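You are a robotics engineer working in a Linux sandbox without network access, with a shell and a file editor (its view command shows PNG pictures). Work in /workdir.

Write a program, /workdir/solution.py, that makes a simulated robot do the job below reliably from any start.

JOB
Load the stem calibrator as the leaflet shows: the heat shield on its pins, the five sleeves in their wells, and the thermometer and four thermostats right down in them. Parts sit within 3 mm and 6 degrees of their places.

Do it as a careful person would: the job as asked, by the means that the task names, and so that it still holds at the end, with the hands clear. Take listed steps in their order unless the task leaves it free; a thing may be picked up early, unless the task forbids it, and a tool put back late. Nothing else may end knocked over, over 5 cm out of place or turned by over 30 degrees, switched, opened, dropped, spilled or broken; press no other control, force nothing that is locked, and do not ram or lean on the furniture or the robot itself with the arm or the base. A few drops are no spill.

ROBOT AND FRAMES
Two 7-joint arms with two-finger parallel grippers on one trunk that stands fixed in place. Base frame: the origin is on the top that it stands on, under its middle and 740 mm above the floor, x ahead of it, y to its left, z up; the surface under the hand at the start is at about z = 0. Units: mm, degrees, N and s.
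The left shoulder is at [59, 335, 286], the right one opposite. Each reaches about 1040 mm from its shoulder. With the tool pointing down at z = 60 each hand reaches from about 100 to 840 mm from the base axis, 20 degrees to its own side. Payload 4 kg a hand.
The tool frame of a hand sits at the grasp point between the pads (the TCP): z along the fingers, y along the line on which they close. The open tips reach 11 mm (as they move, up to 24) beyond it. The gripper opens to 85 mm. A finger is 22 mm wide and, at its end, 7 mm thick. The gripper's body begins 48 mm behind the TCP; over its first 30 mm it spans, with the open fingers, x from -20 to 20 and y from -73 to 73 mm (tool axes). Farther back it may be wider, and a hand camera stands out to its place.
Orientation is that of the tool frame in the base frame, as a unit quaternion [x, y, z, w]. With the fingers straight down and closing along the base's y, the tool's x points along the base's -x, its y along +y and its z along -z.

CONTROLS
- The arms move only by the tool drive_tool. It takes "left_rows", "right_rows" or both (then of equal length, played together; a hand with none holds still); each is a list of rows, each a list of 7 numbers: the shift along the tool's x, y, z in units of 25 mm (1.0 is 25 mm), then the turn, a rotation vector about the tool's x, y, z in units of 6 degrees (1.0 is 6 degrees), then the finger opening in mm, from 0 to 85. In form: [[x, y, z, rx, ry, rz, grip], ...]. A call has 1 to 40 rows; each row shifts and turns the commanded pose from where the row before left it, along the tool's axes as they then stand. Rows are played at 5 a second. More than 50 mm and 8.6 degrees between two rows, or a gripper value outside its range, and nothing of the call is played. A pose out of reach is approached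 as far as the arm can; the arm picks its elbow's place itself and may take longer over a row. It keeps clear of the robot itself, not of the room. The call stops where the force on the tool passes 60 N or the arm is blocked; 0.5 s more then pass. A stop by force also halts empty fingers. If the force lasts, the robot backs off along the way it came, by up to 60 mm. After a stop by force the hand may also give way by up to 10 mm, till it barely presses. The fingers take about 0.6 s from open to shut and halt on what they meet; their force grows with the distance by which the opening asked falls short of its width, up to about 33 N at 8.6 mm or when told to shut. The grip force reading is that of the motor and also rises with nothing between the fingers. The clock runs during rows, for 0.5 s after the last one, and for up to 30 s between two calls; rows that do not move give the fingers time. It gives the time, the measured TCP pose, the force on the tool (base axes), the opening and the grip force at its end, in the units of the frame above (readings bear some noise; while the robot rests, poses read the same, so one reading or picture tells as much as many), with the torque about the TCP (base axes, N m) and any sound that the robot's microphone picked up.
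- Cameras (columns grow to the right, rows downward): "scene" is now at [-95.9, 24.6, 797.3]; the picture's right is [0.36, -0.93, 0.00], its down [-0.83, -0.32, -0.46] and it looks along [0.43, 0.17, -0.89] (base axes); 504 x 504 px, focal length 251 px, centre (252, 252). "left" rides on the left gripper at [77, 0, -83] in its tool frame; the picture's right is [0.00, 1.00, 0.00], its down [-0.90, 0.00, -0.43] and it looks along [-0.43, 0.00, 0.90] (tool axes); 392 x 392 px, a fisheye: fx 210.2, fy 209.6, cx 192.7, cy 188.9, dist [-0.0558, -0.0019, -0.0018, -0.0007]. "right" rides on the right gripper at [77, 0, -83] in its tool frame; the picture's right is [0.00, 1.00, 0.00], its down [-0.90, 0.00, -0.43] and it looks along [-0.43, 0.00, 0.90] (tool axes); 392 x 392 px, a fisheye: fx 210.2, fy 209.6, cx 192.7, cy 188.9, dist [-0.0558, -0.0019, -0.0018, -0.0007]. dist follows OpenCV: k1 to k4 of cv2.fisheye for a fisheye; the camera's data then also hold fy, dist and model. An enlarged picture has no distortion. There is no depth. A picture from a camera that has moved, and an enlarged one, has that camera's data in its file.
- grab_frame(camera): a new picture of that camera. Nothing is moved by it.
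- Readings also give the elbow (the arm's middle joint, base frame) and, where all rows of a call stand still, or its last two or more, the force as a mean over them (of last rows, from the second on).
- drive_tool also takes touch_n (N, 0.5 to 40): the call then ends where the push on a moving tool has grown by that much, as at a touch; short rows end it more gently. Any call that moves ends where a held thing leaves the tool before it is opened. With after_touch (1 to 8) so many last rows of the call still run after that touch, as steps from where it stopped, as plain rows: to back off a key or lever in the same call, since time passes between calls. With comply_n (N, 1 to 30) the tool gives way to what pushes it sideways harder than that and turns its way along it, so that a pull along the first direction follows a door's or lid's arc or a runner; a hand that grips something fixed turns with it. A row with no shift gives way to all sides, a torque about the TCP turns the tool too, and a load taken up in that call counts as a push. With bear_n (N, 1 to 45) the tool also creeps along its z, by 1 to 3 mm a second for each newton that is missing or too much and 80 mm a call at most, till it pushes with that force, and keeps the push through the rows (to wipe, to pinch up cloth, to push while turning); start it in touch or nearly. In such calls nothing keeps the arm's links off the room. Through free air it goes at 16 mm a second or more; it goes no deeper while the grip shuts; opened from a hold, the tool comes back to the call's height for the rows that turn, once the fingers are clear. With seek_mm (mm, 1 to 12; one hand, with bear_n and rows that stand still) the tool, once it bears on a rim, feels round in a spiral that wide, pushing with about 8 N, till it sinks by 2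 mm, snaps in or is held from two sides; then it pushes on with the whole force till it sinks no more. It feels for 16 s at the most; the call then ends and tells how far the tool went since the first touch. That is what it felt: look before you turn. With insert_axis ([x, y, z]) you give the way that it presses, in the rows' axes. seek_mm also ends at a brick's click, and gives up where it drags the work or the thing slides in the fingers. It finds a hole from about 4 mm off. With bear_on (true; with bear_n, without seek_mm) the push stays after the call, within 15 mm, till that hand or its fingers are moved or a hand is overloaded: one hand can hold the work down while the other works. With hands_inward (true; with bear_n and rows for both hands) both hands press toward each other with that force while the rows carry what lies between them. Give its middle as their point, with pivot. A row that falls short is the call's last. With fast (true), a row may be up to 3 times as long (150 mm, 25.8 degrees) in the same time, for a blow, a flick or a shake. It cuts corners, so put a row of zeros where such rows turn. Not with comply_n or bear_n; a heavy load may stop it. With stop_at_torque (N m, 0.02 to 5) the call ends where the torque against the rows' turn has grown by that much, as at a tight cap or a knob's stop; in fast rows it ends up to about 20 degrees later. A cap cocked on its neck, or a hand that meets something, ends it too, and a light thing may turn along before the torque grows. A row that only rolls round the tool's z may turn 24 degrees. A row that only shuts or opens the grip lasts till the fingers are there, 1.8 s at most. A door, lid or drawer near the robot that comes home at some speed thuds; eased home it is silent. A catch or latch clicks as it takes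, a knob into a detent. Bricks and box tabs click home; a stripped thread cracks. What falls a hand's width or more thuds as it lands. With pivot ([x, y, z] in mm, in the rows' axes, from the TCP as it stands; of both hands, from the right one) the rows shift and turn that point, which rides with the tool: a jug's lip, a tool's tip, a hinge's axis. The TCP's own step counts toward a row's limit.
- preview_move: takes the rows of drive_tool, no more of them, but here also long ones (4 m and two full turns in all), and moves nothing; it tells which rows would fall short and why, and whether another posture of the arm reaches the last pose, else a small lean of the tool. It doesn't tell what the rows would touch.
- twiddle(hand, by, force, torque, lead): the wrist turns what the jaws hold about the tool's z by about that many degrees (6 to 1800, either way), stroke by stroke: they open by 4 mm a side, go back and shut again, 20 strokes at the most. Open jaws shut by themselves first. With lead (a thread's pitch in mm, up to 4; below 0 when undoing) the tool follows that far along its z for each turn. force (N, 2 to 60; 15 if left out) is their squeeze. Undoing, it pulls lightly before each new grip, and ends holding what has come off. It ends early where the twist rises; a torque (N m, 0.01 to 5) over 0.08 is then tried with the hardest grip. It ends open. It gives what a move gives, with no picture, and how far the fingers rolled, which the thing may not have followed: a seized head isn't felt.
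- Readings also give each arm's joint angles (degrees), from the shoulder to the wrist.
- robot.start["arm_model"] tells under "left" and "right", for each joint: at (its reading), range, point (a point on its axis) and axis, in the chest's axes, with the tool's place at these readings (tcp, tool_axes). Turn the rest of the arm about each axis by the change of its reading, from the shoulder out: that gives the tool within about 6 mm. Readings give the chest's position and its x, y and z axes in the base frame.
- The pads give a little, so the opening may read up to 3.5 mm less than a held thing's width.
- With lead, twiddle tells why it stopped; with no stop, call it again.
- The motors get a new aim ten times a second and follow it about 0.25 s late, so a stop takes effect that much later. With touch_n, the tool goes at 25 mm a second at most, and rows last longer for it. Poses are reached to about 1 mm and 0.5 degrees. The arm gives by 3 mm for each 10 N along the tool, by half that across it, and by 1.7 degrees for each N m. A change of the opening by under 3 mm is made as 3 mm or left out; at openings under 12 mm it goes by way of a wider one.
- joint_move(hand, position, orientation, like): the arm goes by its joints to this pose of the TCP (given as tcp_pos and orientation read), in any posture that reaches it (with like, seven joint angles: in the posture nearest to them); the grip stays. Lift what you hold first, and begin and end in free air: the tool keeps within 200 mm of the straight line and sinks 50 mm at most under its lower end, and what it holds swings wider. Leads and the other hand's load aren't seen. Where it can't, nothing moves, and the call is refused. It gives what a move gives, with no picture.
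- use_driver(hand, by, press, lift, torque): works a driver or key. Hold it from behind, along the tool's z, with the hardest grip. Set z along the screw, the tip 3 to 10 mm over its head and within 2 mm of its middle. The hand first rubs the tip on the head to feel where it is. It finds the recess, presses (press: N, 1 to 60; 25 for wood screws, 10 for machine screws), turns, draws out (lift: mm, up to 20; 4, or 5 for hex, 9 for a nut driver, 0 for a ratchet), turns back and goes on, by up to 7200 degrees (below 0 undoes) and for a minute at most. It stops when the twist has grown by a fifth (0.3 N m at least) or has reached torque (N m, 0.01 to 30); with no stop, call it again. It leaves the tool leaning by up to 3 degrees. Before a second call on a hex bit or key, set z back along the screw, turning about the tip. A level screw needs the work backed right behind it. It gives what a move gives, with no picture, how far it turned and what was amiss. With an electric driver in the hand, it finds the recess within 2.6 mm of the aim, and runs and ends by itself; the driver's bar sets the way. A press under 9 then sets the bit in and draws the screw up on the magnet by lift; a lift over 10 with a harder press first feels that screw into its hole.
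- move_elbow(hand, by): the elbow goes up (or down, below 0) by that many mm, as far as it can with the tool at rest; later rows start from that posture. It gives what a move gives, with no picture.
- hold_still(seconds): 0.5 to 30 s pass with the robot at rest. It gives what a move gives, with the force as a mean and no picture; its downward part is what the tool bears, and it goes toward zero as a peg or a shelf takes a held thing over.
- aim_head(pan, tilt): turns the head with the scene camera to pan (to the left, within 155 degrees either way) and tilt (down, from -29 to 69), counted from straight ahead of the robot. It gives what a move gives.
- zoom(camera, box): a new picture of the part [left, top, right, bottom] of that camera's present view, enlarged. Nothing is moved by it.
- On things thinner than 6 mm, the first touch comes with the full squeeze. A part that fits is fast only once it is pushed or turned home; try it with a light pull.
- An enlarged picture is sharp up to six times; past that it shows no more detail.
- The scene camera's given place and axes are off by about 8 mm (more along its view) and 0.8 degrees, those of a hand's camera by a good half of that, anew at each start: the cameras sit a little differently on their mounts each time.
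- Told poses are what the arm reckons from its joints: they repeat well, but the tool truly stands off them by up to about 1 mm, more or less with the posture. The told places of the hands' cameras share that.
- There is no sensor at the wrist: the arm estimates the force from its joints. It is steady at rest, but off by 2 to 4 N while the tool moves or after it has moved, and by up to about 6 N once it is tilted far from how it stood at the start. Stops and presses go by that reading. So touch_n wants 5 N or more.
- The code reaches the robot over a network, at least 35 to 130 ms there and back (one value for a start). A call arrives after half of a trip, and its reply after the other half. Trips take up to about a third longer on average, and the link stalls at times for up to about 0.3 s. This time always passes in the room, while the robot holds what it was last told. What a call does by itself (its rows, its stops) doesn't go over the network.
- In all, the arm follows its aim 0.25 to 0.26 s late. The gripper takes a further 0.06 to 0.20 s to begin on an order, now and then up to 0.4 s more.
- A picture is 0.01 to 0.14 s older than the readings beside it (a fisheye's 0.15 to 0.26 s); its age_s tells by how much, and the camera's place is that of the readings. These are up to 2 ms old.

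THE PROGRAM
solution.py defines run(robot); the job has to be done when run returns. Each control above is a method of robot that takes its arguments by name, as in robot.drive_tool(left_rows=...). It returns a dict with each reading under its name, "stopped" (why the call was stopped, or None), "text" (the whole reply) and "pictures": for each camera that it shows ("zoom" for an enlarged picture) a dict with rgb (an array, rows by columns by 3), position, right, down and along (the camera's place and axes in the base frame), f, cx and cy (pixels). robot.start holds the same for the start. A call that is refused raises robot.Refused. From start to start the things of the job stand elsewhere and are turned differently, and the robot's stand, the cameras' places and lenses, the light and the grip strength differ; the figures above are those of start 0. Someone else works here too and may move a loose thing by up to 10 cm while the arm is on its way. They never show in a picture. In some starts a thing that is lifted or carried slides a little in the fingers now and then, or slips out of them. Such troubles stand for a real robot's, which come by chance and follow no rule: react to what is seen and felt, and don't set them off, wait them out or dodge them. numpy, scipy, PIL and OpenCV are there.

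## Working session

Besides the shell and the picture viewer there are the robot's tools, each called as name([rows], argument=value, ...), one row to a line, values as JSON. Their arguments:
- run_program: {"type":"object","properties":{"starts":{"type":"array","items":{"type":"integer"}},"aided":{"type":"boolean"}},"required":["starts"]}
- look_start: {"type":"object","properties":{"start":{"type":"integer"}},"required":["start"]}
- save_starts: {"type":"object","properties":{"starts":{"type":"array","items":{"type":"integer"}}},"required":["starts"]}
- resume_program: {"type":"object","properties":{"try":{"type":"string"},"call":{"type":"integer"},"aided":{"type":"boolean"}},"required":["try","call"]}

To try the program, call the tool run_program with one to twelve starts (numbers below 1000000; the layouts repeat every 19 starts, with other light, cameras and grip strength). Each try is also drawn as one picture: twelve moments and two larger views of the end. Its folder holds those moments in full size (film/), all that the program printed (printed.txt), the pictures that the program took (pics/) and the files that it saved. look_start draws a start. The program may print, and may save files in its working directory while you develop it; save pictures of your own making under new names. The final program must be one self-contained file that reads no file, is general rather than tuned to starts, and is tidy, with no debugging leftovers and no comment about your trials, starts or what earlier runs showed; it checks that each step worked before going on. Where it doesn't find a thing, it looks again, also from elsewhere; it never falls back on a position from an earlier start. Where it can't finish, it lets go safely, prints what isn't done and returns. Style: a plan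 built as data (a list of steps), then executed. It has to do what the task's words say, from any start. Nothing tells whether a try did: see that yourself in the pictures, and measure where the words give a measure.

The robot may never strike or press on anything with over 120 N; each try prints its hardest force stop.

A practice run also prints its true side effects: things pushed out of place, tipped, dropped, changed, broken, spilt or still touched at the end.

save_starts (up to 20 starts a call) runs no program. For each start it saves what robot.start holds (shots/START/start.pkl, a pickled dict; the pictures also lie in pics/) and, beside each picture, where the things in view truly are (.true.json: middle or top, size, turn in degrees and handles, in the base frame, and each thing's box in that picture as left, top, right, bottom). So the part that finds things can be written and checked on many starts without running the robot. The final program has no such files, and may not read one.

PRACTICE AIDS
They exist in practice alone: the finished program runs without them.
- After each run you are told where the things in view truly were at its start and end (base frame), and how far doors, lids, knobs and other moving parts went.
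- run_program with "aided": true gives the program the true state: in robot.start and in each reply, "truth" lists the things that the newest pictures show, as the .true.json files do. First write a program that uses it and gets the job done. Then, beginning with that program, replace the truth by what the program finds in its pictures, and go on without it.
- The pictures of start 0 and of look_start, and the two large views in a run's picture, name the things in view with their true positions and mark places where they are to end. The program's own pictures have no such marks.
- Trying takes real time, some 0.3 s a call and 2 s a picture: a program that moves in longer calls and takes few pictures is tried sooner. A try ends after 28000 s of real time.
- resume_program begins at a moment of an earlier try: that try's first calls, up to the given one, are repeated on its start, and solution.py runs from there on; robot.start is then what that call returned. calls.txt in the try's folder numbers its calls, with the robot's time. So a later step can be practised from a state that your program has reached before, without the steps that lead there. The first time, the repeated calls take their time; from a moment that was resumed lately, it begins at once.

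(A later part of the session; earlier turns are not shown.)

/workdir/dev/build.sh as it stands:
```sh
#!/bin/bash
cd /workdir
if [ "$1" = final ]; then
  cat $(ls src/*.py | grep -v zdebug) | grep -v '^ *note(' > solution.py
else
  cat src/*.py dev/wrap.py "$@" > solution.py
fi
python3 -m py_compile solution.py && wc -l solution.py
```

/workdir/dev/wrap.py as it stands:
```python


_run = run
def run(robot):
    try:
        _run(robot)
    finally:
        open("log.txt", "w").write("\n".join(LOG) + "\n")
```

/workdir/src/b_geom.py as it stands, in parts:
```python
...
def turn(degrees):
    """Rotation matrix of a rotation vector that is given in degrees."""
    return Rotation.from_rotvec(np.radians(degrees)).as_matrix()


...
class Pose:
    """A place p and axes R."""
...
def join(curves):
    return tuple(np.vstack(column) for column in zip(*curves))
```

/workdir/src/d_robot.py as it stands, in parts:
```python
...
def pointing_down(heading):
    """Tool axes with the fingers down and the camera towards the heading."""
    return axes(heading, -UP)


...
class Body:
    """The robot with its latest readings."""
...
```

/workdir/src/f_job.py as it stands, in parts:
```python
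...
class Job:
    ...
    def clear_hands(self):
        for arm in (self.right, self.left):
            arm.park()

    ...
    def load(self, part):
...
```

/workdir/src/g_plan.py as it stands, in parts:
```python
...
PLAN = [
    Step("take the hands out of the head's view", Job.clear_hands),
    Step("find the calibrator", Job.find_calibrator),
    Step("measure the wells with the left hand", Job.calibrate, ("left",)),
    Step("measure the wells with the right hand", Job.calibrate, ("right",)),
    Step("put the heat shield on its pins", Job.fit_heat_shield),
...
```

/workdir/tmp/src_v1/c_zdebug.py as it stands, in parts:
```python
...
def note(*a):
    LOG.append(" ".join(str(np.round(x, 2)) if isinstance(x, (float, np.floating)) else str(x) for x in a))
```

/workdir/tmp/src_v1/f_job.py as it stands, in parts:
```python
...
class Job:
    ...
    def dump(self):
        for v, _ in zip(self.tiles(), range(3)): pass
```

```bash
cd /workdir && cat runs/017_start2/log.txt | cut -c1-260; echo ------; cat runs/017_start3/log.txt | cut -c1-260
```

```text
fit_shield [  1.87   0.17  -2.1  -17.04  -0.31  -0.55] [0.93]
calibrate left [261.06  92.63  72.  ] [0.71 0.71 0.  ] [-0.68  1.81 -5.36 -0.39  0.33 -0.44] 0.96 -9.81
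calibrate right [262.2   91.56  72.  ] [0.71 0.71 0.  ] [ 4.16 -3.36 -7.54  0.32 -0.18 -0.07] 0.98 -4.82
fit_shield [ -0.16   0.95   4.94 -17.31   0.13  -0.13] [0.99]
fit_shield [ 0.01  0.08  0.29  0.62 -0.1  -0.02] [0.99 0.98]
shield at [185.84 218.86  14.94] [ 36.09 143.99 -65.06] [-16.63   1.71 -11.57]
shield grasp 0 60 1.49
fit_shield [ 0.    0.2   0.2  -0.51  0.13  0.  ] [0.95]
shield down [-0.98 -1.02 -0.21]
fit_shield [ 0.29 -1.18  0.18  0.04 -0.3  -0.2 ] [0.51]
held [ 0.29 -1.18  0.18] [ 0.04 -0.3  -0.2 ]
fit_shield [-0.31 -0.51  0.19 -0.45  0.18 -0.  ] [0.59]
held [-0.31 -0.51  0.19] [-0.45  0.18 -0.  ]
shield placed [ 0.31 -0.36  0.63] [1.1, 1.7, 0.4]
fit_shield [-0.7   0.53 -0.38  1.47  0.16  0.54] [0.77]
fit_shield [ 0.12 -0.23 -0.17 -2.26  0.22  0.1 ] [0.74 0.78]
shield at [262.07  91.88  79.44] [ 0.13  0.31 -0.56] [-0.79  0.37  0.12]
rack 5
rack 4
standing white sleeve [ 4.21  0.   -0.  ] 0.56
in hand white sleeve [ 0.7   0.17 -0.68] [0.25 0.64 0.  ] 0.88
down -0.16 [-0.1, -1.6, 1.1]
BEAR white sleeve -3.0 [-6.8, 2.5, 39.6]
standing white sleeve [ 0.38 -1.17 -0.  ] 0.87
standing green sleeve [ 2.8  -0.37 -0.  ] 0.7
in hand green sleeve [ 0.21 -1.21  0.16] [0.46 0.81 0.  ] 0.91
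down 0.37 [0.8, -1.4, 1.4]
BEAR green sleeve -2.9 [-5.9, 1.5, 37.7]
standing green sleeve [ 0.   -0.82 -0.  ] 1.0
standing black sleeve [ 4.16  1.64 -0.  ] 0.78
in hand black sleeve [ 0.12 -0.88 -0.08] [ 0.22  0.81 -0.  ] 0.91
down 0.42 [-0.5, -1.2, 1.3]
BEAR black sleeve -3.4 [-6.0, 2.9, 38.8]
standing black sleeve [-0.2  -0.44 -0.  ] 0.81
standing red sleeve [ 4.03  0.73 -0.  ] 0.78
in hand red sleeve [-0.21 -0.52 -0.42] [0.31 0.74 0.  ] 0.89
down 0.07 [0.6, -1.7, 1.6]
BEAR red sleeve -2.7 [-3.1, 3.5, 36.3]
standing red sleeve [ 0.01 -0.12 -0.  ] 0.96
standing purple sleeve [ 3.77  1.02 -0.  ] 0.78
in hand purple sleeve [ 0.46 -0.68 -0.31] [0.2  0.76 0.  ] 0.9
down 0.49 [0.9, -0.4, 1.4]
BEAR purple sleeve -3.0 [-0.8, 6.8, 39.9]
standing purple sleeve [ 0.43 -0.56  0.  ] 0.91
NOT SEEN orange thermostat [401.66 234.72 104.  ]
standing orange thermostat [-1.12 -1.31 -0.  ] 0.38
TROUBLE the orange thermostat cannot be grasped [348.1 178.9 110. ]
standing orange thermostat [-1.15  0.3  -0.  ] 0.51
TROUBLE the orange thermostat cannot be grasped [346.6 178.6 110.8]
NOT SEEN orange thermostat [346.14 179.33 104.  ]
NOT SEEN orange thermostat [347.41 179.84 104.  ]
NOT SEEN orange thermostat [349.41 176.84 104.  ]
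standing orange thermostat [-22.48 -22.76  -0.  ] 0.38
TROUBLE the orange thermostat cannot be grasped [316.6 149.4 127.8]
NOT SEEN orange thermostat [317.54 149.3  121.3 ]
standing orange thermostat [-1.02 -0.58 -0.  ] 0.42
TROUBLE the orange thermostat cannot be grasped [346.7 178.7 111.1]
NOT SEEN orange thermostat [346.39 179.26 104.  ]
standing orange thermostat [-1.12 -0.72 -0.  ] 0.43
TROUBLE the orange thermostat cannot be grasped [347.3 179.  111.3]
NOT SEEN orange thermostat [346.29 179.13 104.  ]
NOT SEEN orange thermostat [346.91 180.34 104.  ]
NOT SEEN orange thermostat [349.41 176.84 104.  ]
NOT SEEN orange thermostat [340.02 172.05 121.3 ]
standing orange thermostat [-6.   -4.59  0.  ] 0.99
in hand orange thermostat [-0.22  0.05  0.14] [0.26 0.12 0.  ] 0.8
down -0.26 [-0.7, 0.0, 0.7]
BEAR orange thermostat -23.6 [-5.4, 5.4, 39.5]
standing orange thermostat [ 1.   -0.99 -0.  ] 0.97
NOT SEEN blue thermostat [401.66 234.72 104.  ]
NOT SEEN blue thermostat [300.54 132.34 121.3 ]
standing blue thermostat [-5.31 -2.92 -0.  ] 1.0
in hand blue thermostat [-0.15 -0.27  0.33] [ 0.19 -0.3   0.  ] 0.94
down 0.33 [0.5, -1.1, 1.3]
BEAR blue thermostat -23.8 [-4.3, 3.1, 40.3]
standing blue thermostat [-0.11  0.05 -0.  ] 0.99
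NOT SEEN reference thermometer [407.16 236.72  96.  ]
standing reference thermometer [ 6.97  9.24 -0.  ] 0.72
in hand reference thermometer [2.66 0.28 0.  ] [ 0.59  1.41 -0.  ] 0.58
IN HAND AGAIN reference thermometer [3.35 0.22 2.71] [-0.03 -8.43 -0.  ] 0.72
down 49.84 [1.3, -0.2, 1.0]
SOUGHT 48.74 time: 524.3
left_tcp_pos: [261.4, 91.7, 169.4]
left_orientation: [0.918, 0.39, -0.065, 0.022]
left_wrist_force: [1.1, 4.4, 9.4]
left_mean force: [1.53, -0.15, 7.8]
left_moment: [0.28, 0.14, -0.18]
left_gripper_width: 30.8
left_grasp_force: 40.2
left_joint angles: [14.9, 15.2, -32.4, 121.4, 0.3, 45.9
down 48.74 [0.9, 1.0, 0.8]
SOUGHT 47.54 time: 542.7
left_tcp_pos: [262.1, 89.9, 168.2]
left_orientation: [0.919, 0.388, -0.066, 0.02]
left_wrist_force: [0.7, 6.8, 8.0]
left_mean force: [0.24, 1.32, 7.87]
left_moment: [0.23, 0.41, -0.1]
left_gripper_width: 30.8
left_grasp_force: 39.2
left_joint angles: [16.7, 15.4, -30.5, 121.1, -0.3, 46.0
down 47.54 [0.5, 3.2, 2.0]
SOUGHT 46.44 time: 560.8
left_tcp_pos: [262.9, 89.1, 167.1]
left_orientation: [0.92, 0.386, -0.067, 0.018]
left_wrist_force: [-2.1, 6.1, 9.3]
left_mean force: [-1.48, 2.51, 7.82]
left_moment: [0.37, 0.5, -0.01]
left_gripper_width: 30.8
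left_grasp_force: 39.9
left_joint angles: [18.3, 15.7, -28.6, 120.8, -0.8, 46
BEAR reference thermometer -20.0 [1.0, -0.8, 38.8]
TROUBLE the left arm does not reach [259.  91. 222.] [256.9  96.1 206.1]
standing reference thermometer [ 7.99 12.93  0.  ] 0.64
TROUBLE the reference thermometer cannot be grasped [342.8 174.8 105.5]
standing reference thermometer [1.83 0.39 0.  ] 0.53
TROUBLE the reference thermometer cannot be grasped [343.6 175.7 105.3]
NOT SEEN reference thermometer [342.7 176.4  96. ]
NOT SEEN reference thermometer [343.91 176.34  96.  ]
standing reference thermometer [-2.4   1.27  0.  ] 0.56
TROUBLE the reference thermometer cannot be grasped [343.5 175.3 105.6]
NOT SEEN reference thermometer [342.52 176.11  96.  ]
standing reference thermometer [ 1.49 -2.79  0.  ] 0.5
TROUBLE the reference thermometer cannot be grasped [343.5 174.  105.9]
standing reference thermometer [-1.89  2.    0.  ] 0.42
TROUBLE the reference thermometer cannot be grasped [342.8 174.7 106.1]
standing reference thermometer [-0.86  0.93  0.  ] 0.47
------
fit_shield [  0.58   0.44   1.84 -16.31  -0.36   0.08] [0.97]
calibrate left [261.54  92.6   72.  ] [0.71 0.71 0.  ] [ 1.39  1.77  2.44 -0.47  0.06  0.01] 0.95 -0.0
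calibrate right [260.14  92.56  72.  ] [0.71 0.71 0.  ] [-5.01  3.1  -0.78 -0.06 -0.04  0.03] 0.98 -4.8
fit_shield [ -0.23   0.66   2.15 -17.37   0.23  -0.28] [0.95]
fit_shield [ 0.15  0.    0.39  0.37 -0.14 -0.02] [0.95 0.89]
shield at [138.14 165.47  14.77] [-35.03 137.74 -65.23] [-16.86  -2.68  18.21]
shield grasp 0 0 1.81
fit_shield [-0.09  0.58 -0.14 -0.54  0.13 -0.04] [0.97]
shield down [-2.28  1.43  5.15]
shield grasp 0 -30 1.78
fit_shield [-0.76  0.15  2.82  4.54 -0.71  0.03] [0.01]
TROUBLE the shield is not where it was [117.  142.4  98.5]
fit_shield [-0.47  0.48  1.92 -0.92  0.4   0.24] [0.97]
fit_shield [-0.08  0.02 -0.05  0.28 -0.1   0.01] [0.97 1.  ]
shield at [ 95.85 214.67   7.32] [-30.29 202.45 -72.68] [-0.68  0.2  16.89]
shield grasp 0 -60 0.28
fit_shield [-0.2  -0.14  0.49  1.2  -0.15 -0.1 ] [0.77]
shield down [ 0.36 -0.26  0.39]
TROUBLE the right arm does not reach [218.  50. 140.] [ 79.4 182.7 118. ]
fit_shield [-0.73  0.44  3.4  -0.15  0.26 -0.09] [0.86]
fit_shield [ 0.06  0.09  0.42 -0.09  0.04  0.01] [0.86 0.87]
shield at [106.05 237.05   7.21] [ -7.28 211.11 -72.79] [-0.28  0.26 16.55]
shield grasp 0 -60 0.17
TROUBLE the right arm does not reach [ 77. 185.  92.] [ 78.4 184.3 116.4]
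fit_shield [-0.23  0.25  4.01 -0.04  0.29  0.91] [0.87]
fit_shield [-0.    0.04  0.04  0.04 -0.01  0.  ] [0.87 0.85]
shield at [106.16 237.18   7.31] [ -7.1  211.13 -72.69] [-0.03  0.29 16.55]
shield grasp 0 -60 0.0
TROUBLE the right arm does not reach [ 78. 185.  92.] [ 78.5 184.2 116.3]
fit_shield [-0.47  0.37  3.9   0.04  0.29 -0.09] [0.85]
fit_shield [ 0.03 -0.03 -0.   -0.02  0.01  0.  ] [0.86 0.87]
shield at [106.14 237.17   7.26] [ -7.13 211.13 -72.74] [-0.02  0.3  16.55]
shield grasp 0 -60 0.0
TROUBLE the right arm does not reach [ 78. 185.  92.] [ 78.5 184.2 116.3]
fit_shield [-0.4   0.28  3.88 -0.    0.31 -0.09] [0.87]
fit_shield [ 0.01  0.03  0.05  0.03 -0.    0.  ] [0.87 0.86]
shield at [106.16 237.17   7.25] [ -7.11 211.12 -72.75] [-0.02  0.31 16.55]
shield grasp 0 -60 0.0
TROUBLE the right arm does not reach [ 78. 185.  92.] [ 78.4 184.2 116.3]
fit_shield [-0.44  0.36  3.93  0.    0.29 -0.09] [0.86]
fit_shield [ 0.03 -0.03  0.01  0.03  0.01 -0.  ] [0.86 0.87]
shield at [106.16 237.18   7.24] [ -7.11 211.12 -72.76] [-0.01  0.3  16.54]
```

View /workdir/runs/017_start2/film.png

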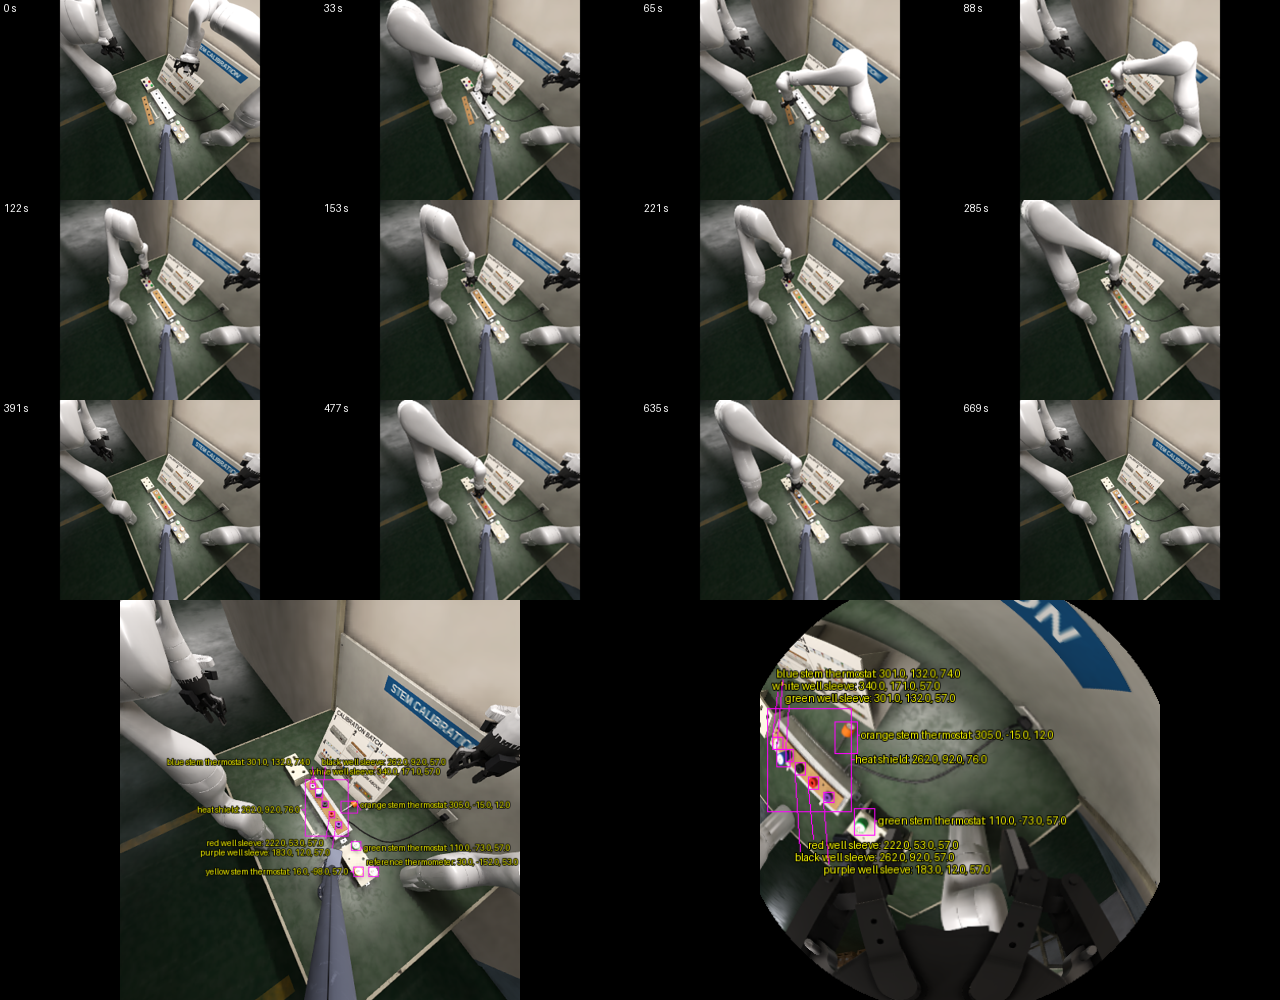

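View /workdir/runs/017_start3/film.png

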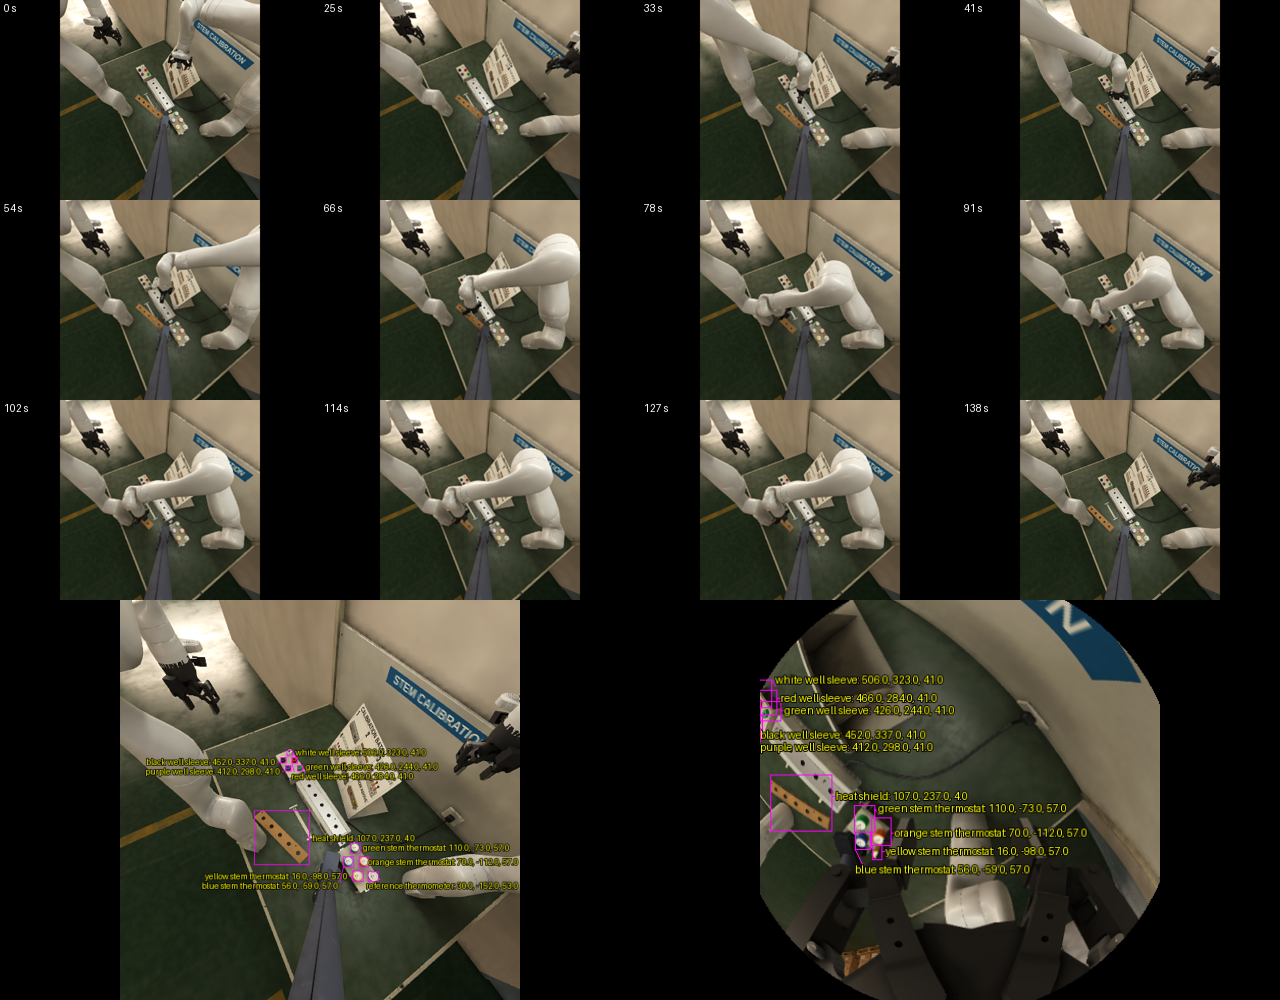

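```bash
cd /workdir && sed -n 28,62p runs/017_start3/calls.txt | cut -c1-200; ls runs/017_start3/pics | grep png | tr '\n' ' '; python3 - <<'E'
import cv2,glob,numpy as np
fs=sorted(glob.glob('runs/017_start3/pics/*right.png'))[6:12]
print(fs)
ims=[cv2.imread(f) for f in fs]
cv2.imwrite('tmp/a.png',np.vstack([np.hstack(ims[:3]),np.hstack(ims[3:6])]))
E
```

```text
28 58.2 s grab_frame
29 60.8 s drive_tool
30 60.8 s grab_frame
31 63.6 s drive_tool
32 63.6 s grab_frame
33 65.8 s drive_tool
34 65.9 s grab_frame
35 66.0 s preview_move
36 68.2 s drive_tool
37 68.2 s grab_frame
38 71.4 s drive_tool
39 72.6 s drive_tool
40 74.6 s drive_tool
41 76.2 s drive_tool
42 78.1 s drive_tool
43 78.2 s preview_move
44 78.2 s preview_move
45 79.8 s drive_tool
46 79.8 s grab_frame
47 81.4 s drive_tool
48 83.8 s drive_tool
49 83.9 s grab_frame
50 85.5 s drive_tool
51 85.6 s grab_frame
52 85.7 s preview_move
53 85.8 s preview_move
54 85.9 s preview_move
55 86.0 s preview_move
56 86.0 s preview_move
57 88.0 s drive_tool
58 88.0 s grab_frame
59 91.0 s drive_tool
60 92.2 s drive_tool
61 93.4 s drive_tool
62 94.5 s drive_tool
000_left.png 000_right.png 000_scene.png 008_scene.png 009_zoom.png 011_left.png 014_left.png 016_left.png 018_left.png 021_left.png 022_scene.png 027_right.png 030_right.png 032_right.png 034_right.png 037_right.png 039_right.png 042_right.png 045_right.png 056_right.png 060_right.png 062_right.png 069_right.png 086_right.png 088_right.png 098_right.png 100_right.png 110_right.png 112_right.png 121_right.png 123_right.png 133_right.png 135_right.png ['runs/017_start3/pics/039_right.png', 'runs/017_start3/pics/042_right.png', 'runs/017_start3/pics/045_right.png', 'runs/017_start3/pics/056_right.png', 'runs/017_start3/pics/060_right.png', 'runs/017_start3/pics/062_right.png']
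```

View /workdir/tmp/a.png

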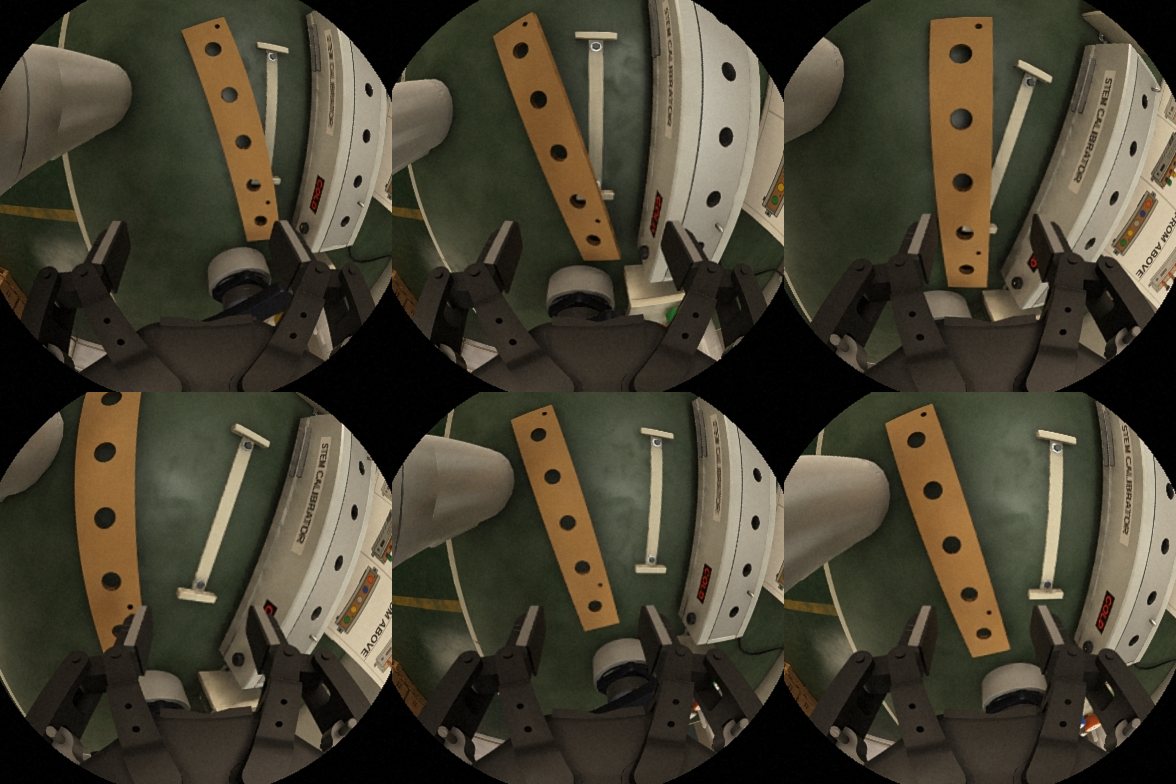

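```bash
cd /workdir && cat > dev/x2.py <<'E'

_call = Body.call
def call(self, control, **a):
    r = _call(self, control, **a)
    if control == "drive_tool":
        t = [x for x in r.get("truth", []) if x["name"] == "heat shield"] if isinstance(r.get("truth"), list) else r.get("truth")
        note("  >", r["time"], r["right_tcp_pos"], r["right_gripper_width"], r["right_wrist_force"], r["stopped"], [(x["centre"], x["yaw"], x["tilt"]) for x in t])
    return r
Body.call = call
PLAN[:] = PLAN[:5]
ATTEMPTS = 1
E
dev/build.sh dev/x2.py
```

```text
1076 solution.py
```

run_program(starts=[3], aided=true)

```text
start 3: the program ran to its end; ended at 98 s after 56 calls; force stops 0; side effects: none; picture: runs/018_start3/film.png
truly, at the start (base frame, mm): heat shield middle [140.0, 165.0, 11.0], turned -117.0 degrees; green well sleeve middle [426.0, 244.0, 41.0], turned -135.0 degrees; white well sleeve middle [506.0, 323.0, 41.0], turned -135.0 degrees; red well sleeve middle [466.0, 284.0, 41.0], turned -135.0 degrees; black well sleeve middle [452.0, 337.0, 41.0], turned -135.0 degrees; purple well sleeve middle [412.0, 298.0, 41.0], turned -135.0 degrees; reference thermometer middle [30.0, -152.0, 53.0], turned -135.0 degrees; orange stem thermostat middle [70.0, -112.0, 57.0], turned -135.0 degrees; yellow stem thermostat middle [16.0, -98.0, 57.0], turned -135.0 degrees; blue stem thermostat middle [56.0, -59.0, 57.0], turned -135.0 degrees; green stem thermostat middle [110.0, -73.0, 57.0], turned -135.0 degrees; calibrator leaflet middle [487.0, -25.0, 133.0], turned -154.0 degrees
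truly, at the end (base frame, mm): heat shield middle [152.0, 186.0, 11.0], turned -118.0 degrees; green well sleeve middle [426.0, 244.0, 41.0], turned -135.0 degrees; white well sleeve middle [506.0, 323.0, 41.0], turned -135.0 degrees; red well sleeve middle [466.0, 284.0, 41.0], turned -135.0 degrees; black well sleeve middle [452.0, 337.0, 41.0], turned -135.0 degrees; purple well sleeve middle [412.0, 298.0, 41.0], turned -135.0 degrees; reference thermometer middle [30.0, -152.0, 53.0], turned -135.0 degrees; orange stem thermostat middle [70.0, -112.0, 57.0], turned -135.0 degrees; yellow stem thermostat middle [16.0, -98.0, 57.0], turned -135.0 degrees; blue stem thermostat middle [56.0, -59.0, 57.0], turned -135.0 degrees; green stem thermostat middle [110.0, -73.0, 57.0], turned -135.0 degrees
will look again: the right arm does not reach [262.  92. 141.]
Stopped: the shield is not on its pins
Not done: put the heat shield on its pins
```

```bash
cd /workdir && tail -32 runs/018_start3/log.txt | cut -c1-230
```

```text
  > 58.3 [276.1, 49.6, 172.8] 85.1 [-2.4, 3.0, 3.0] None [([140.0, 165.0, 11.0], -117.0, 17)]
  > 61.0 [241.8, 92.4, 172.7] 85.1 [1.2, -0.4, 2.2] None [([140.0, 165.0, 11.0], -117.0, 17)]
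calibrate right [260.38  92.48  72.  ] [0.71 0.71 0.  ] [-5.14  3.17 -0.8  -0.04  0.09 -0.12] 0.98 -0.0
  > 63.8 [85.0, 184.1, 156.8] 85.1 [-1.3, 0.4, 2.2] None [([140.0, 165.0, 11.0], -117.0, 17)]
fit_shield [ -0.3    0.63   2.51 -17.5    0.3   -0.09] [0.96]
  > 66.0 [146.2, 129.5, 125.0] 85.1 [-0.7, -0.3, 2.2] None [([140.0, 165.0, 11.0], -117.0, 17)]
fit_shield [ 0.07  0.01  0.1   0.4  -0.21 -0.05] [0.95 0.88]
shield at [138.27 165.33  14.59] [-34.71 137.89 -65.41] [-16.97  -2.67  18.2 ]
shield grasp 0 0 2.05
  > 68.3 [131.6, 168.6, 100.7] 58.3 [0.0, -0.1, 3.5] None [([140.0, 165.0, 11.0], -117.0, 17)]
fit_shield [-0.26  0.59 -0.04 -0.87  0.15  0.01] [0.98]
  > 71.6 [132.0, 168.4, 42.9] 58.0 [-0.7, 0.8, 2.7] None [([140.0, 165.0, 11.0], -117.0, 17)]
  > 72.8 [132.0, 168.6, 43.3] 58.0 [-0.7, 0.8, 2.7] None [([140.0, 165.0, 11.0], -117.0, 17)]
  > 73.9 [130.5, 169.5, 44.3] 58.3 [-0.5, 1.2, 2.0] None [([140.0, 165.0, 11.0], -117.0, 17)]
  > 75.1 [130.5, 169.4, 44.2] 58.3 [-0.6, 1.3, 2.0] None [([140.0, 165.0, 11.0], -117.0, 17)]
  > 77.1 [135.3, 167.8, 30.0] 58.0 [-1.5, -0.5, 4.4] None [([140.0, 165.0, 11.0], -117.0, 17)]
shield down [ 0.81  0.56 -0.4 ]
  > 79.0 [135.2, 167.8, 30.0] 50.0 [-1.5, -0.8, 4.6] None [([140.0, 165.0, 11.0], -117.0, 17)]
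  > 81.0 [145.9, 189.6, 60.1] 50.0 [-0.6, 0.8, 1.8] None [([151.0, 186.0, 41.0], -117.0, 17)]
  > 81.8 [146.1, 189.9, 71.2] 50.0 [0.1, -0.3, -0.2] None [([151.0, 187.0, 52.0], -117.0, 17)]
TROUBLE the right arm does not reach [262.  92. 141.] [146.1 189.9  71.2]
  > 83.3 [146.1, 189.6, 70.9] 50.0 [0.1, -0.4, -0.2] None [([151.0, 187.0, 52.0], -117.0, 17)]
  > 86.4 [146.4, 189.9, 48.1] 50.0 [0.7, -0.9, 1.3] None [([151.0, 186.0, 29.0], -117.0, 17)]
  > 88.3 [146.4, 189.9, 48.1] 63.6 [0.6, -1.0, 3.2] None [([152.0, 186.0, 11.0], -118.0, 3)]
  > 89.2 [146.2, 190.0, 71.1] 63.6 [0.3, 0.9, 0.9] None [([152.0, 186.0, 11.0], -118.0, 3)]
fit_shield [ 0.6   0.46  5.28 -0.14  2.78 -0.66] [0.96]
  > 90.0 [146.4, 190.1, 70.3] 63.6 [0.3, 0.4, 0.9] None [([152.0, 186.0, 11.0], -118.0, 3)]
fit_shield [-0.35  0.01  0.2  -0.02 -0.07  0.02] [0.96 0.99]
shield at [150.42 186.94  14.45] [-10.83 144.55 -65.55] [-0.58  2.66 16.8 ]
  > 91.7 [146.4, 190.2, 70.4] 63.6 [0.3, 0.4, 0.8] None [([152.0, 186.0, 11.0], -118.0, 3)]
  > 92.5 [146.4, 190.1, 70.4] 63.6 [0.2, 0.4, 0.8] None [([152.0, 186.0, 11.0], -118.0, 3)]
  > 98.3 [299.7, -300.0, 400.3] 63.6 [0.4, 0.4, 1.6] None [([152.0, 186.0, 11.0], -118.0, 3)]
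```

```bash
cd /workdir && cat > dev/x3.py <<'E'

def run(robot):
    s = robot.start
    print(s["right_tcp_pos"], s["right_gripper_width"], s.get("stopped"), s["text"][-330:].replace("\n", " | "))
    r = robot.grab_frame(camera="right")
    print([(x["centre"], x["yaw"], x["tilt"]) for x in r["truth"] if x["name"] == "heat shield"])
E
dev/build.sh dev/x3.py; sed -n 40,48p runs/018_start3/calls.txt
```

```text
1071 solution.py
40 73.9 s drive_tool
41 75.1 s drive_tool
42 77.1 s drive_tool
43 79.0 s drive_tool
44 81.0 s drive_tool
45 81.8 s drive_tool
46 83.3 s drive_tool
47 86.4 s drive_tool
48 88.3 s drive_tool
```

resume_program(try="017_start3", call=41, aided=true)

```text
start 3: the program ran to its end; ended at 76 s after 1 calls; force stops 0; side effects: cb shield is still touched; picture: runs/019_start3/film.png
truly, at the start (base frame, mm): heat shield middle [140.0, 165.0, 11.0], turned -117.0 degrees; green well sleeve middle [426.0, 244.0, 41.0], turned -135.0 degrees; white well sleeve middle [506.0, 323.0, 41.0], turned -135.0 degrees; red well sleeve middle [466.0, 284.0, 41.0], turned -135.0 degrees; black well sleeve middle [452.0, 337.0, 41.0], turned -135.0 degrees; purple well sleeve middle [412.0, 298.0, 41.0], turned -135.0 degrees; reference thermometer middle [30.0, -152.0, 53.0], turned -135.0 degrees; orange stem thermostat middle [70.0, -112.0, 57.0], turned -135.0 degrees; yellow stem thermostat middle [16.0, -98.0, 57.0], turned -135.0 degrees; blue stem thermostat middle [56.0, -59.0, 57.0], turned -135.0 degrees; green stem thermostat middle [110.0, -73.0, 57.0], turned -135.0 degrees; calibrator leaflet middle [487.0, -25.0, 133.0], turned -154.0 degrees
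truly, at the end (base frame, mm): heat shield middle [97.0, 214.0, 4.0], turned -118.0 degrees; green well sleeve middle [426.0, 244.0, 41.0], turned -135.0 degrees; white well sleeve middle [506.0, 323.0, 41.0], turned -135.0 degrees; red well sleeve middle [466.0, 284.0, 41.0], turned -135.0 degrees; black well sleeve middle [452.0, 337.0, 41.0], turned -135.0 degrees; purple well sleeve middle [412.0, 298.0, 41.0], turned -135.0 degrees; reference thermometer middle [30.0, -152.0, 53.0], turned -135.0 degrees; orange stem thermostat middle [70.0, -112.0, 57.0], turned -135.0 degrees; yellow stem thermostat middle [16.0, -98.0, 57.0], turned -135.0 degrees; blue stem thermostat middle [56.0, -59.0, 57.0], turned -135.0 degrees; green stem thermostat middle [110.0, -73.0, 57.0], turned -135.0 degrees; calibrator leaflet middle [487.0, -25.0, 133.0], turned -154.0 degrees
[131.9, 169.0, 35.6] 58.0 None ripper_width: 58.0 | right_grasp_force: 0.0 | right_joint angles: [85.3, 50.3, -9.3, 86.1, 27.0, 55.5, -46.4] | right_elbow: [91.9, -8.0, 555.0] | right joints allow a turn about the tool's z of: [120.0, -250.0] | chest position: [0.1, 0.1, 285.7] | chest axes: [[1.0, 0.0, 0.0], [0.0, 1.0, 0.0], [0.0, 0.0, 1.0]] | head pan, tilt: [15.1, 62.1]
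[([97.0, 214.0, 4.0], -118.0, 0)]
```

resume_program(try="017_start3", call=42, aided=true)

```text
start 3: the program ran to its end; ended at 78 s after 1 calls; force stops 0; side effects: none; picture: runs/020_start3/film.png
truly, at the start (base frame, mm): heat shield middle [140.0, 165.0, 11.0], turned -117.0 degrees; green well sleeve middle [426.0, 244.0, 41.0], turned -135.0 degrees; white well sleeve middle [506.0, 323.0, 41.0], turned -135.0 degrees; red well sleeve middle [466.0, 284.0, 41.0], turned -135.0 degrees; black well sleeve middle [452.0, 337.0, 41.0], turned -135.0 degrees; purple well sleeve middle [412.0, 298.0, 41.0], turned -135.0 degrees; reference thermometer middle [30.0, -152.0, 53.0], turned -135.0 degrees; orange stem thermostat middle [70.0, -112.0, 57.0], turned -135.0 degrees; yellow stem thermostat middle [16.0, -98.0, 57.0], turned -135.0 degrees; blue stem thermostat middle [56.0, -59.0, 57.0], turned -135.0 degrees; green stem thermostat middle [110.0, -73.0, 57.0], turned -135.0 degrees; calibrator leaflet middle [487.0, -25.0, 133.0], turned -154.0 degrees
truly, at the end (base frame, mm): heat shield middle [97.0, 214.0, 4.0], turned -118.0 degrees; green well sleeve middle [426.0, 244.0, 41.0], turned -135.0 degrees; white well sleeve middle [506.0, 323.0, 41.0], turned -135.0 degrees; red well sleeve middle [466.0, 284.0, 41.0], turned -135.0 degrees; black well sleeve middle [452.0, 337.0, 41.0], turned -135.0 degrees; purple well sleeve middle [412.0, 298.0, 41.0], turned -135.0 degrees; reference thermometer middle [30.0, -152.0, 53.0], turned -135.0 degrees; orange stem thermostat middle [70.0, -112.0, 57.0], turned -135.0 degrees; yellow stem thermostat middle [16.0, -98.0, 57.0], turned -135.0 degrees; blue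 stem thermostat middle [56.0, -59.0, 57.0], turned -135.0 degrees; green stem thermostat middle [110.0, -73.0, 57.0], turned -135.0 degrees; calibrator leaflet middle [487.0, -25.0, 133.0], turned -154.0 degrees
[130.4, 169.4, 99.9] 58.3 None pper_width: 58.3 | right_grasp_force: 0.0 | right_joint angles: [84.8, 44.6, -10.7, 83.8, 25.0, 63.2, -43.4] | right_elbow: [91.9, -37.0, 586.0] | right joints allow a turn about the tool's z of: [150.0, -250.0] | chest position: [0.1, 0.1, 285.7] | chest axes: [[1.0, 0.0, 0.0], [0.0, 1.0, 0.0], [0.0, 0.0, 1.0]] | head pan, tilt: [15.1, 62.1]
[([97.0, 214.0, 4.0], -118.0, 0)]
```

resume_program(try="017_start3", call=38, aided=true)

```text
start 3: the program ran to its end; ended at 72 s after 1 calls; force stops 0; side effects: none; picture: runs/021_start3/film.png
truly, at the start (base frame, mm): heat shield middle [140.0, 165.0, 11.0], turned -117.0 degrees; green well sleeve middle [426.0, 244.0, 41.0], turned -135.0 degrees; white well sleeve middle [506.0, 323.0, 41.0], turned -135.0 degrees; red well sleeve middle [466.0, 284.0, 41.0], turned -135.0 degrees; black well sleeve middle [452.0, 337.0, 41.0], turned -135.0 degrees; purple well sleeve middle [412.0, 298.0, 41.0], turned -135.0 degrees; reference thermometer middle [30.0, -152.0, 53.0], turned -135.0 degrees; orange stem thermostat middle [70.0, -112.0, 57.0], turned -135.0 degrees; yellow stem thermostat middle [16.0, -98.0, 57.0], turned -135.0 degrees; blue stem thermostat middle [56.0, -59.0, 57.0], turned -135.0 degrees; green stem thermostat middle [110.0, -73.0, 57.0], turned -135.0 degrees; calibrator leaflet middle [487.0, -25.0, 133.0], turned -154.0 degrees
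truly, at the end (base frame, mm): heat shield middle [97.0, 214.0, 4.0], turned -118.0 degrees; green well sleeve middle [426.0, 244.0, 41.0], turned -135.0 degrees; white well sleeve middle [506.0, 323.0, 41.0], turned -135.0 degrees; red well sleeve middle [466.0, 284.0, 41.0], turned -135.0 degrees; black well sleeve middle [452.0, 337.0, 41.0], turned -135.0 degrees; purple well sleeve middle [412.0, 298.0, 41.0], turned -135.0 degrees; reference thermometer middle [30.0, -152.0, 53.0], turned -135.0 degrees; orange stem thermostat middle [70.0, -112.0, 57.0], turned -135.0 degrees; yellow stem thermostat middle [16.0, -98.0, 57.0], turned -135.0 degrees; blue stem thermostat middle [56.0, -59.0, 57.0], turned -135.0 degrees; green stem thermostat middle [110.0, -73.0, 57.0], turned -135.0 degrees; calibrator leaflet middle [487.0, -25.0, 133.0], turned -154.0 degrees
[130.3, 169.4, 43.2] 58.0 None ipper_width: 58.0 | right_grasp_force: 0.0 | right_joint angles: [85.7, 49.8, -9.4, 85.5, 26.8, 57.0, -46.4] | right_elbow: [89.9, -11.0, 557.9] | right joints allow a turn about the tool's z of: [120.0, -250.0] | chest position: [0.1, 0.1, 285.7] | chest axes: [[1.0, 0.0, 0.0], [0.0, 1.0, 0.0], [0.0, 0.0, 1.0]] | head pan, tilt: [15.1, 62.1]
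[([97.0, 214.0, 4.0], -118.0, 0)]
```

```bash
cd /workdir && cat > dev/x4.py <<'E'

import pickle, re
def run(robot):
    job = Job(robot)
    job.clear_hands()
    out = {}
    shown = 0
    for side in ("right", "left"):
        arm = getattr(job, side)
        for hd in (45, 225):
            R = pointing_down(turn([0, 0, hd]) @ np.array([1.0, 0, 0]))
            for x in range(40, 301, 40):
                for y in range(120, 401, 40):
                    via = Pose([300, 100, 170], R) if side == "right" else Pose([330, 300, 170], R)
                    goals = [via, Pose([x, y, 25], R)] + [Pose([x, y, z], R) for z in (60, 100, 140, 180)]
                    rows = arm.rows(goals, step=150.0, spin_step=30.0)
                    text = robot.preview_move(**{f"{side}_rows": rows})["text"]
                    out[side, hd, x, y] = (len(rows), text)
    pickle.dump(out, open("reach.pkl", "wb"))
E
dev/build.sh dev/x4.py
```

```text
1084 solution.py
```

run_program(starts=[3], aided=true)

```text
start 3: the program ran to its end; ended at 39 s after 228 calls; force stops 0; side effects: none; picture: runs/022_start3/film.png
truly, at the start (base frame, mm): heat shield middle [140.0, 165.0, 11.0], turned -117.0 degrees; green well sleeve middle [426.0, 244.0, 41.0], turned -135.0 degrees; white well sleeve middle [506.0, 323.0, 41.0], turned -135.0 degrees; red well sleeve middle [466.0, 284.0, 41.0], turned -135.0 degrees; black well sleeve middle [452.0, 337.0, 41.0], turned -135.0 degrees; purple well sleeve middle [412.0, 298.0, 41.0], turned -135.0 degrees; reference thermometer middle [30.0, -152.0, 53.0], turned -135.0 degrees; orange stem thermostat middle [70.0, -112.0, 57.0], turned -135.0 degrees; yellow stem thermostat middle [16.0, -98.0, 57.0],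 turned -135.0 degrees; blue stem thermostat middle [56.0, -59.0, 57.0], turned -135.0 degrees; green stem thermostat middle [110.0, -73.0, 57.0], turned -135.0 degrees; calibrator leaflet middle [487.0, -25.0, 133.0], turned -154.0 degrees
truly, at the end (base frame, mm): heat shield middle [140.0, 165.0, 11.0], turned -117.0 degrees; green well sleeve middle [426.0, 244.0, 41.0], turned -135.0 degrees; white well sleeve middle [506.0, 323.0, 41.0], turned -135.0 degrees; red well sleeve middle [466.0, 284.0, 41.0], turned -135.0 degrees; black well sleeve middle [452.0, 337.0, 41.0], turned -135.0 degrees; purple well sleeve middle [412.0, 298.0, 41.0], turned -135.0 degrees; reference thermometer middle [30.0, -152.0, 53.0], turned -135.0 degrees; orange stem thermostat middle [70.0, -112.0, 57.0], turned -135.0 degrees; yellow stem thermostat middle [16.0, -98.0, 57.0], turned -135.0 degrees; blue stem thermostat middle [56.0, -59.0, 57.0], turned -135.0 degrees; green stem thermostat middle [110.0, -73.0, 57.0], turned -135.0 degrees
```

```bash
cd /workdir && python3 - <<'E'
import pickle,glob
o=pickle.load(open(sorted(glob.glob('runs/*/reach.pkl'))[-1],'rb'))
for k in [('right',45,120,200),('right',45,120,280),('right',225,200,200),('left',45,120,200),('left',45,200,280),('left',225,200,280)]: print(k,o[k])
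E
```

```text
('right', 45, 120, 200) (10, 'every row is in reach')
('right', 45, 120, 280) (10, "right hand would fall short: row 6, 7, 8, 9, 10 (row 6: the arm would meet the robot's body; short by 60.0 mm and 0.0 degrees; no clear posture reaches the last pose from here)")
('right', 225, 200, 200) (11, "right hand would fall short: row 9, 10, 11 (row 9: the arm would meet the robot's body; short by 22.0 mm and 0.0 degrees; another posture of the arm reaches the last pose)")
('left', 45, 120, 200) (9, 'left hand would fall short: row 4, 5, 6, 7, 8, 9 (row 4: joint 4 at its end (1 is at the shoulder); short by 32.0 mm and 0.0 degrees; another posture of the arm reaches the last pose)')
('left', 45, 200, 280) (9, 'left hand would fall short: row 5, 6, 7, 8 (row 5: joint 4 at its end (1 is at the shoulder); short by 97.0 mm and 0.0 degrees; another posture of the arm reaches the last pose)')
('left', 225, 200, 280) (11, 'left hand would fall short: row 7, 8, 9, 10 (row 7: joint 4 at its end (1 is at the shoulder); short by 97.0 mm and 0.0 degrees; another posture of the arm reaches the last pose)')
```

```bash
cd /workdir && cat > dev/show_reach.py <<'E'
import pickle,glob,re
o=pickle.load(open(sorted(glob.glob('runs/*/reach.pkl'))[-1],'rb'))
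def code(n,t,k=5):
    if 'every row' in t: return '#'*k+' '
    bad=[int(v) for v in re.search(r'row ([\d, ]+) \(',t).group(1).split(',')]
    why='b' if 'body' in t else 'o' if 'other arm' in t else 'j' if 'joint' in t else '?'
    return ''.join('.' if r in bad else '#' for r in range(n-k+1,n+1))+why
keys=sorted({k[:2] for k in o})
for key in keys:
    print(key); xs=sorted({k[2] for k in o if k[:2]==key}); ys=sorted({k[3] for k in o if k[:2]==key})
    print('    y',' '.join(f'{y:<6}' for y in ys))
    for x in xs: print(f'{x:5}',' '.join(code(*o[(*key,x,y)]) for y in ys))
E
python3 dev/show_reach.py; python3 - <<'E'
import json,pickle
import numpy as np
for i in range(19):
    T={t['name']:t for t in json.load(open(f'/workdir/shots/{i}/pics/000_scene.true.json'))['things']}
    s=T['heat shield']; print(i,s['centre'],s['yaw'],s['tilt'],end=' | ')
s=pickle.load(open('/workdir/shots/3/start.pkl','rb'))
np.set_printoptions(suppress=True,precision=2)
print(); print(s['arm_model']['left'])
E
```

```text
('left', 45)
    y 120    160    200    240    280    320    360    400   
   40 ....#j .....j .....j .....j .....j .....j .....j .....j
   80 ...##j ....#j .....j .....j .....j .....j .....j .....j
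  120 ..###j ....#j .....j .....j .....j .....j .....j .....j
  160 .####j ...##j ....#j ....#j .....j .....j .....j .....j
  200 #####  .####j ...##j ...##j ....#j ....#j ....#j ....#j
  240 #####  #####  .####j ..###j ...##j ...##j ...##j ...##j
  280 #####  #####  #####  #####  .####j .####j .####j ##### 
('left', 225)
    y 120    160    200    240    280    320    360    400   
   40 ....#j .....j .....j .....j .....j .....j .....j .....j
   80 ...##j ....#j .....j .....j .....j .....j .....j .....j
  120 ..###j ....#j .....j .....j .....j .....j .....j .....j
  160 #####  ...##j ....#j ....#j .....j .....j .....j .....j
  200 #####  .####j ...##j ...##j ....#j ....#j ....#j .....j
  240 #####  #####  .####j ..###j ...##j ...##j ...##j ...##j
  280 #####  #####  #####  #####  #####  .####j .####j ##### 
('right', 45)
    y 120    160    200    240    280    320    360    400   
   40 #####  #####  .....b .....b .....b .....b .....b .....b
   80 #####  #####  ###..o .....b .....b .....b .....b .....b
  120 #####  #####  #####  .....b .....b .....b .....b .....b
  160 #####  #####  #####  #####  .....b .....b .....b #....j
  200 #####  #####  #####  #####  #####  #####  #####  .....j
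  240 #####  #####  #####  #####  #####  #####  ####.j .....j
  280 #####  #####  #####  #####  #####  #####  ###..j .....j
('right', 225)
    y 120    160    200    240    280    320    360    400   
   40 .....b .....b .....b .....b .....b .....b .....b .....b
   80 .....b .....b .....b .....b .....b .....b .....b .....b
  120 .....b .....b .....b .....b .....b .....b .....b .....b
  160 #####  .....b .....b .....b .....b .....b .....b .....j
  200 #####  #####  ##...b #....b .....b .....b .....j .....j
  240 #####  #####  #####  #####  ###..j .....j .....j .....j
  280 #####  #####  #####  #####  ####.j .....j .....j .....j
0 [179.0, 147.0, 14.0] -131.0 3 | 1 [158.0, 147.0, 14.0] -133.0 0 | 2 [186.0, 218.0, 11.0] -147.0 17 | 3 [140.0, 165.0, 11.0] -117.0 17 | 4 [137.0, 167.0, 10.0] -137.0 12 | 5 [193.0, 160.0, 14.0] -138.0 0 | 6 [139.0, 154.0, 12.0] -135.0 17 | 7 [132.0, 165.0, 10.0] -138.0 11 | 8 [145.0, 159.0, 12.0] -135.0 18 | 9 [210.0, 201.0, 14.0] -137.0 0 | 10 [173.0, 174.0, 14.0] -138.0 0 | 11 [199.0, 219.0, 12.0] -144.0 10 | 12 [204.0, 213.0, 12.0] -150.0 3 | 13 [147.0, 152.0, 14.0] -127.0 12 | 14 [202.0, 218.0, 12.0] -157.0 3 | 15 [186.0, 164.0, 14.0] -130.0 0 | 16 [203.0, 211.0, 12.0] -149.0 3 | 17 [232.0, 222.0, 14.0] -142.0 3 | 18 [159.0, 197.0, 10.0] -154.0 2 | 
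{'at': [12.4, 4.36, 34.03, 91.28, -2.5, 85.11, -158.17], 'range': [[-175.0, 175.0], [-126.0, 126.0], [-175.0, 175.0], [2.0, 145.0], [-175.0, 175.0], [-117.0, 117.0], [-175.0, 175.0]], 'point': [[60.0, 330.0, -128.3], [61.2, 335.2, 0.0], [78.2, 338.0, 209.8], [96.1, 328.7, 419.3], [291.3, 399.8, 401.3], [389.4, 438.7, 392.2], [389.5, 438.4, 224.8]], 'axis': [[0.0, 0.0, -1.0], [0.2147, 0.9767, 0.0], [0.0743, -0.0163, 0.9971], [-0.3671, 0.9292, 0.0426], [0.9253, 0.3695, -0.0853], [-0.3709, 0.9287, -0.001], [0.0003, -0.0009, -1.0]], 'slides': [False, False, False, False, False, False, False], 'tcp': [389.6, 438.3, 82.7], 'tool_axes': [[-1.0, 0.0011, -0.0003], [0.0011, 1.0, -0.0009], [0.0003, -0.0009, -1.0]]}
```

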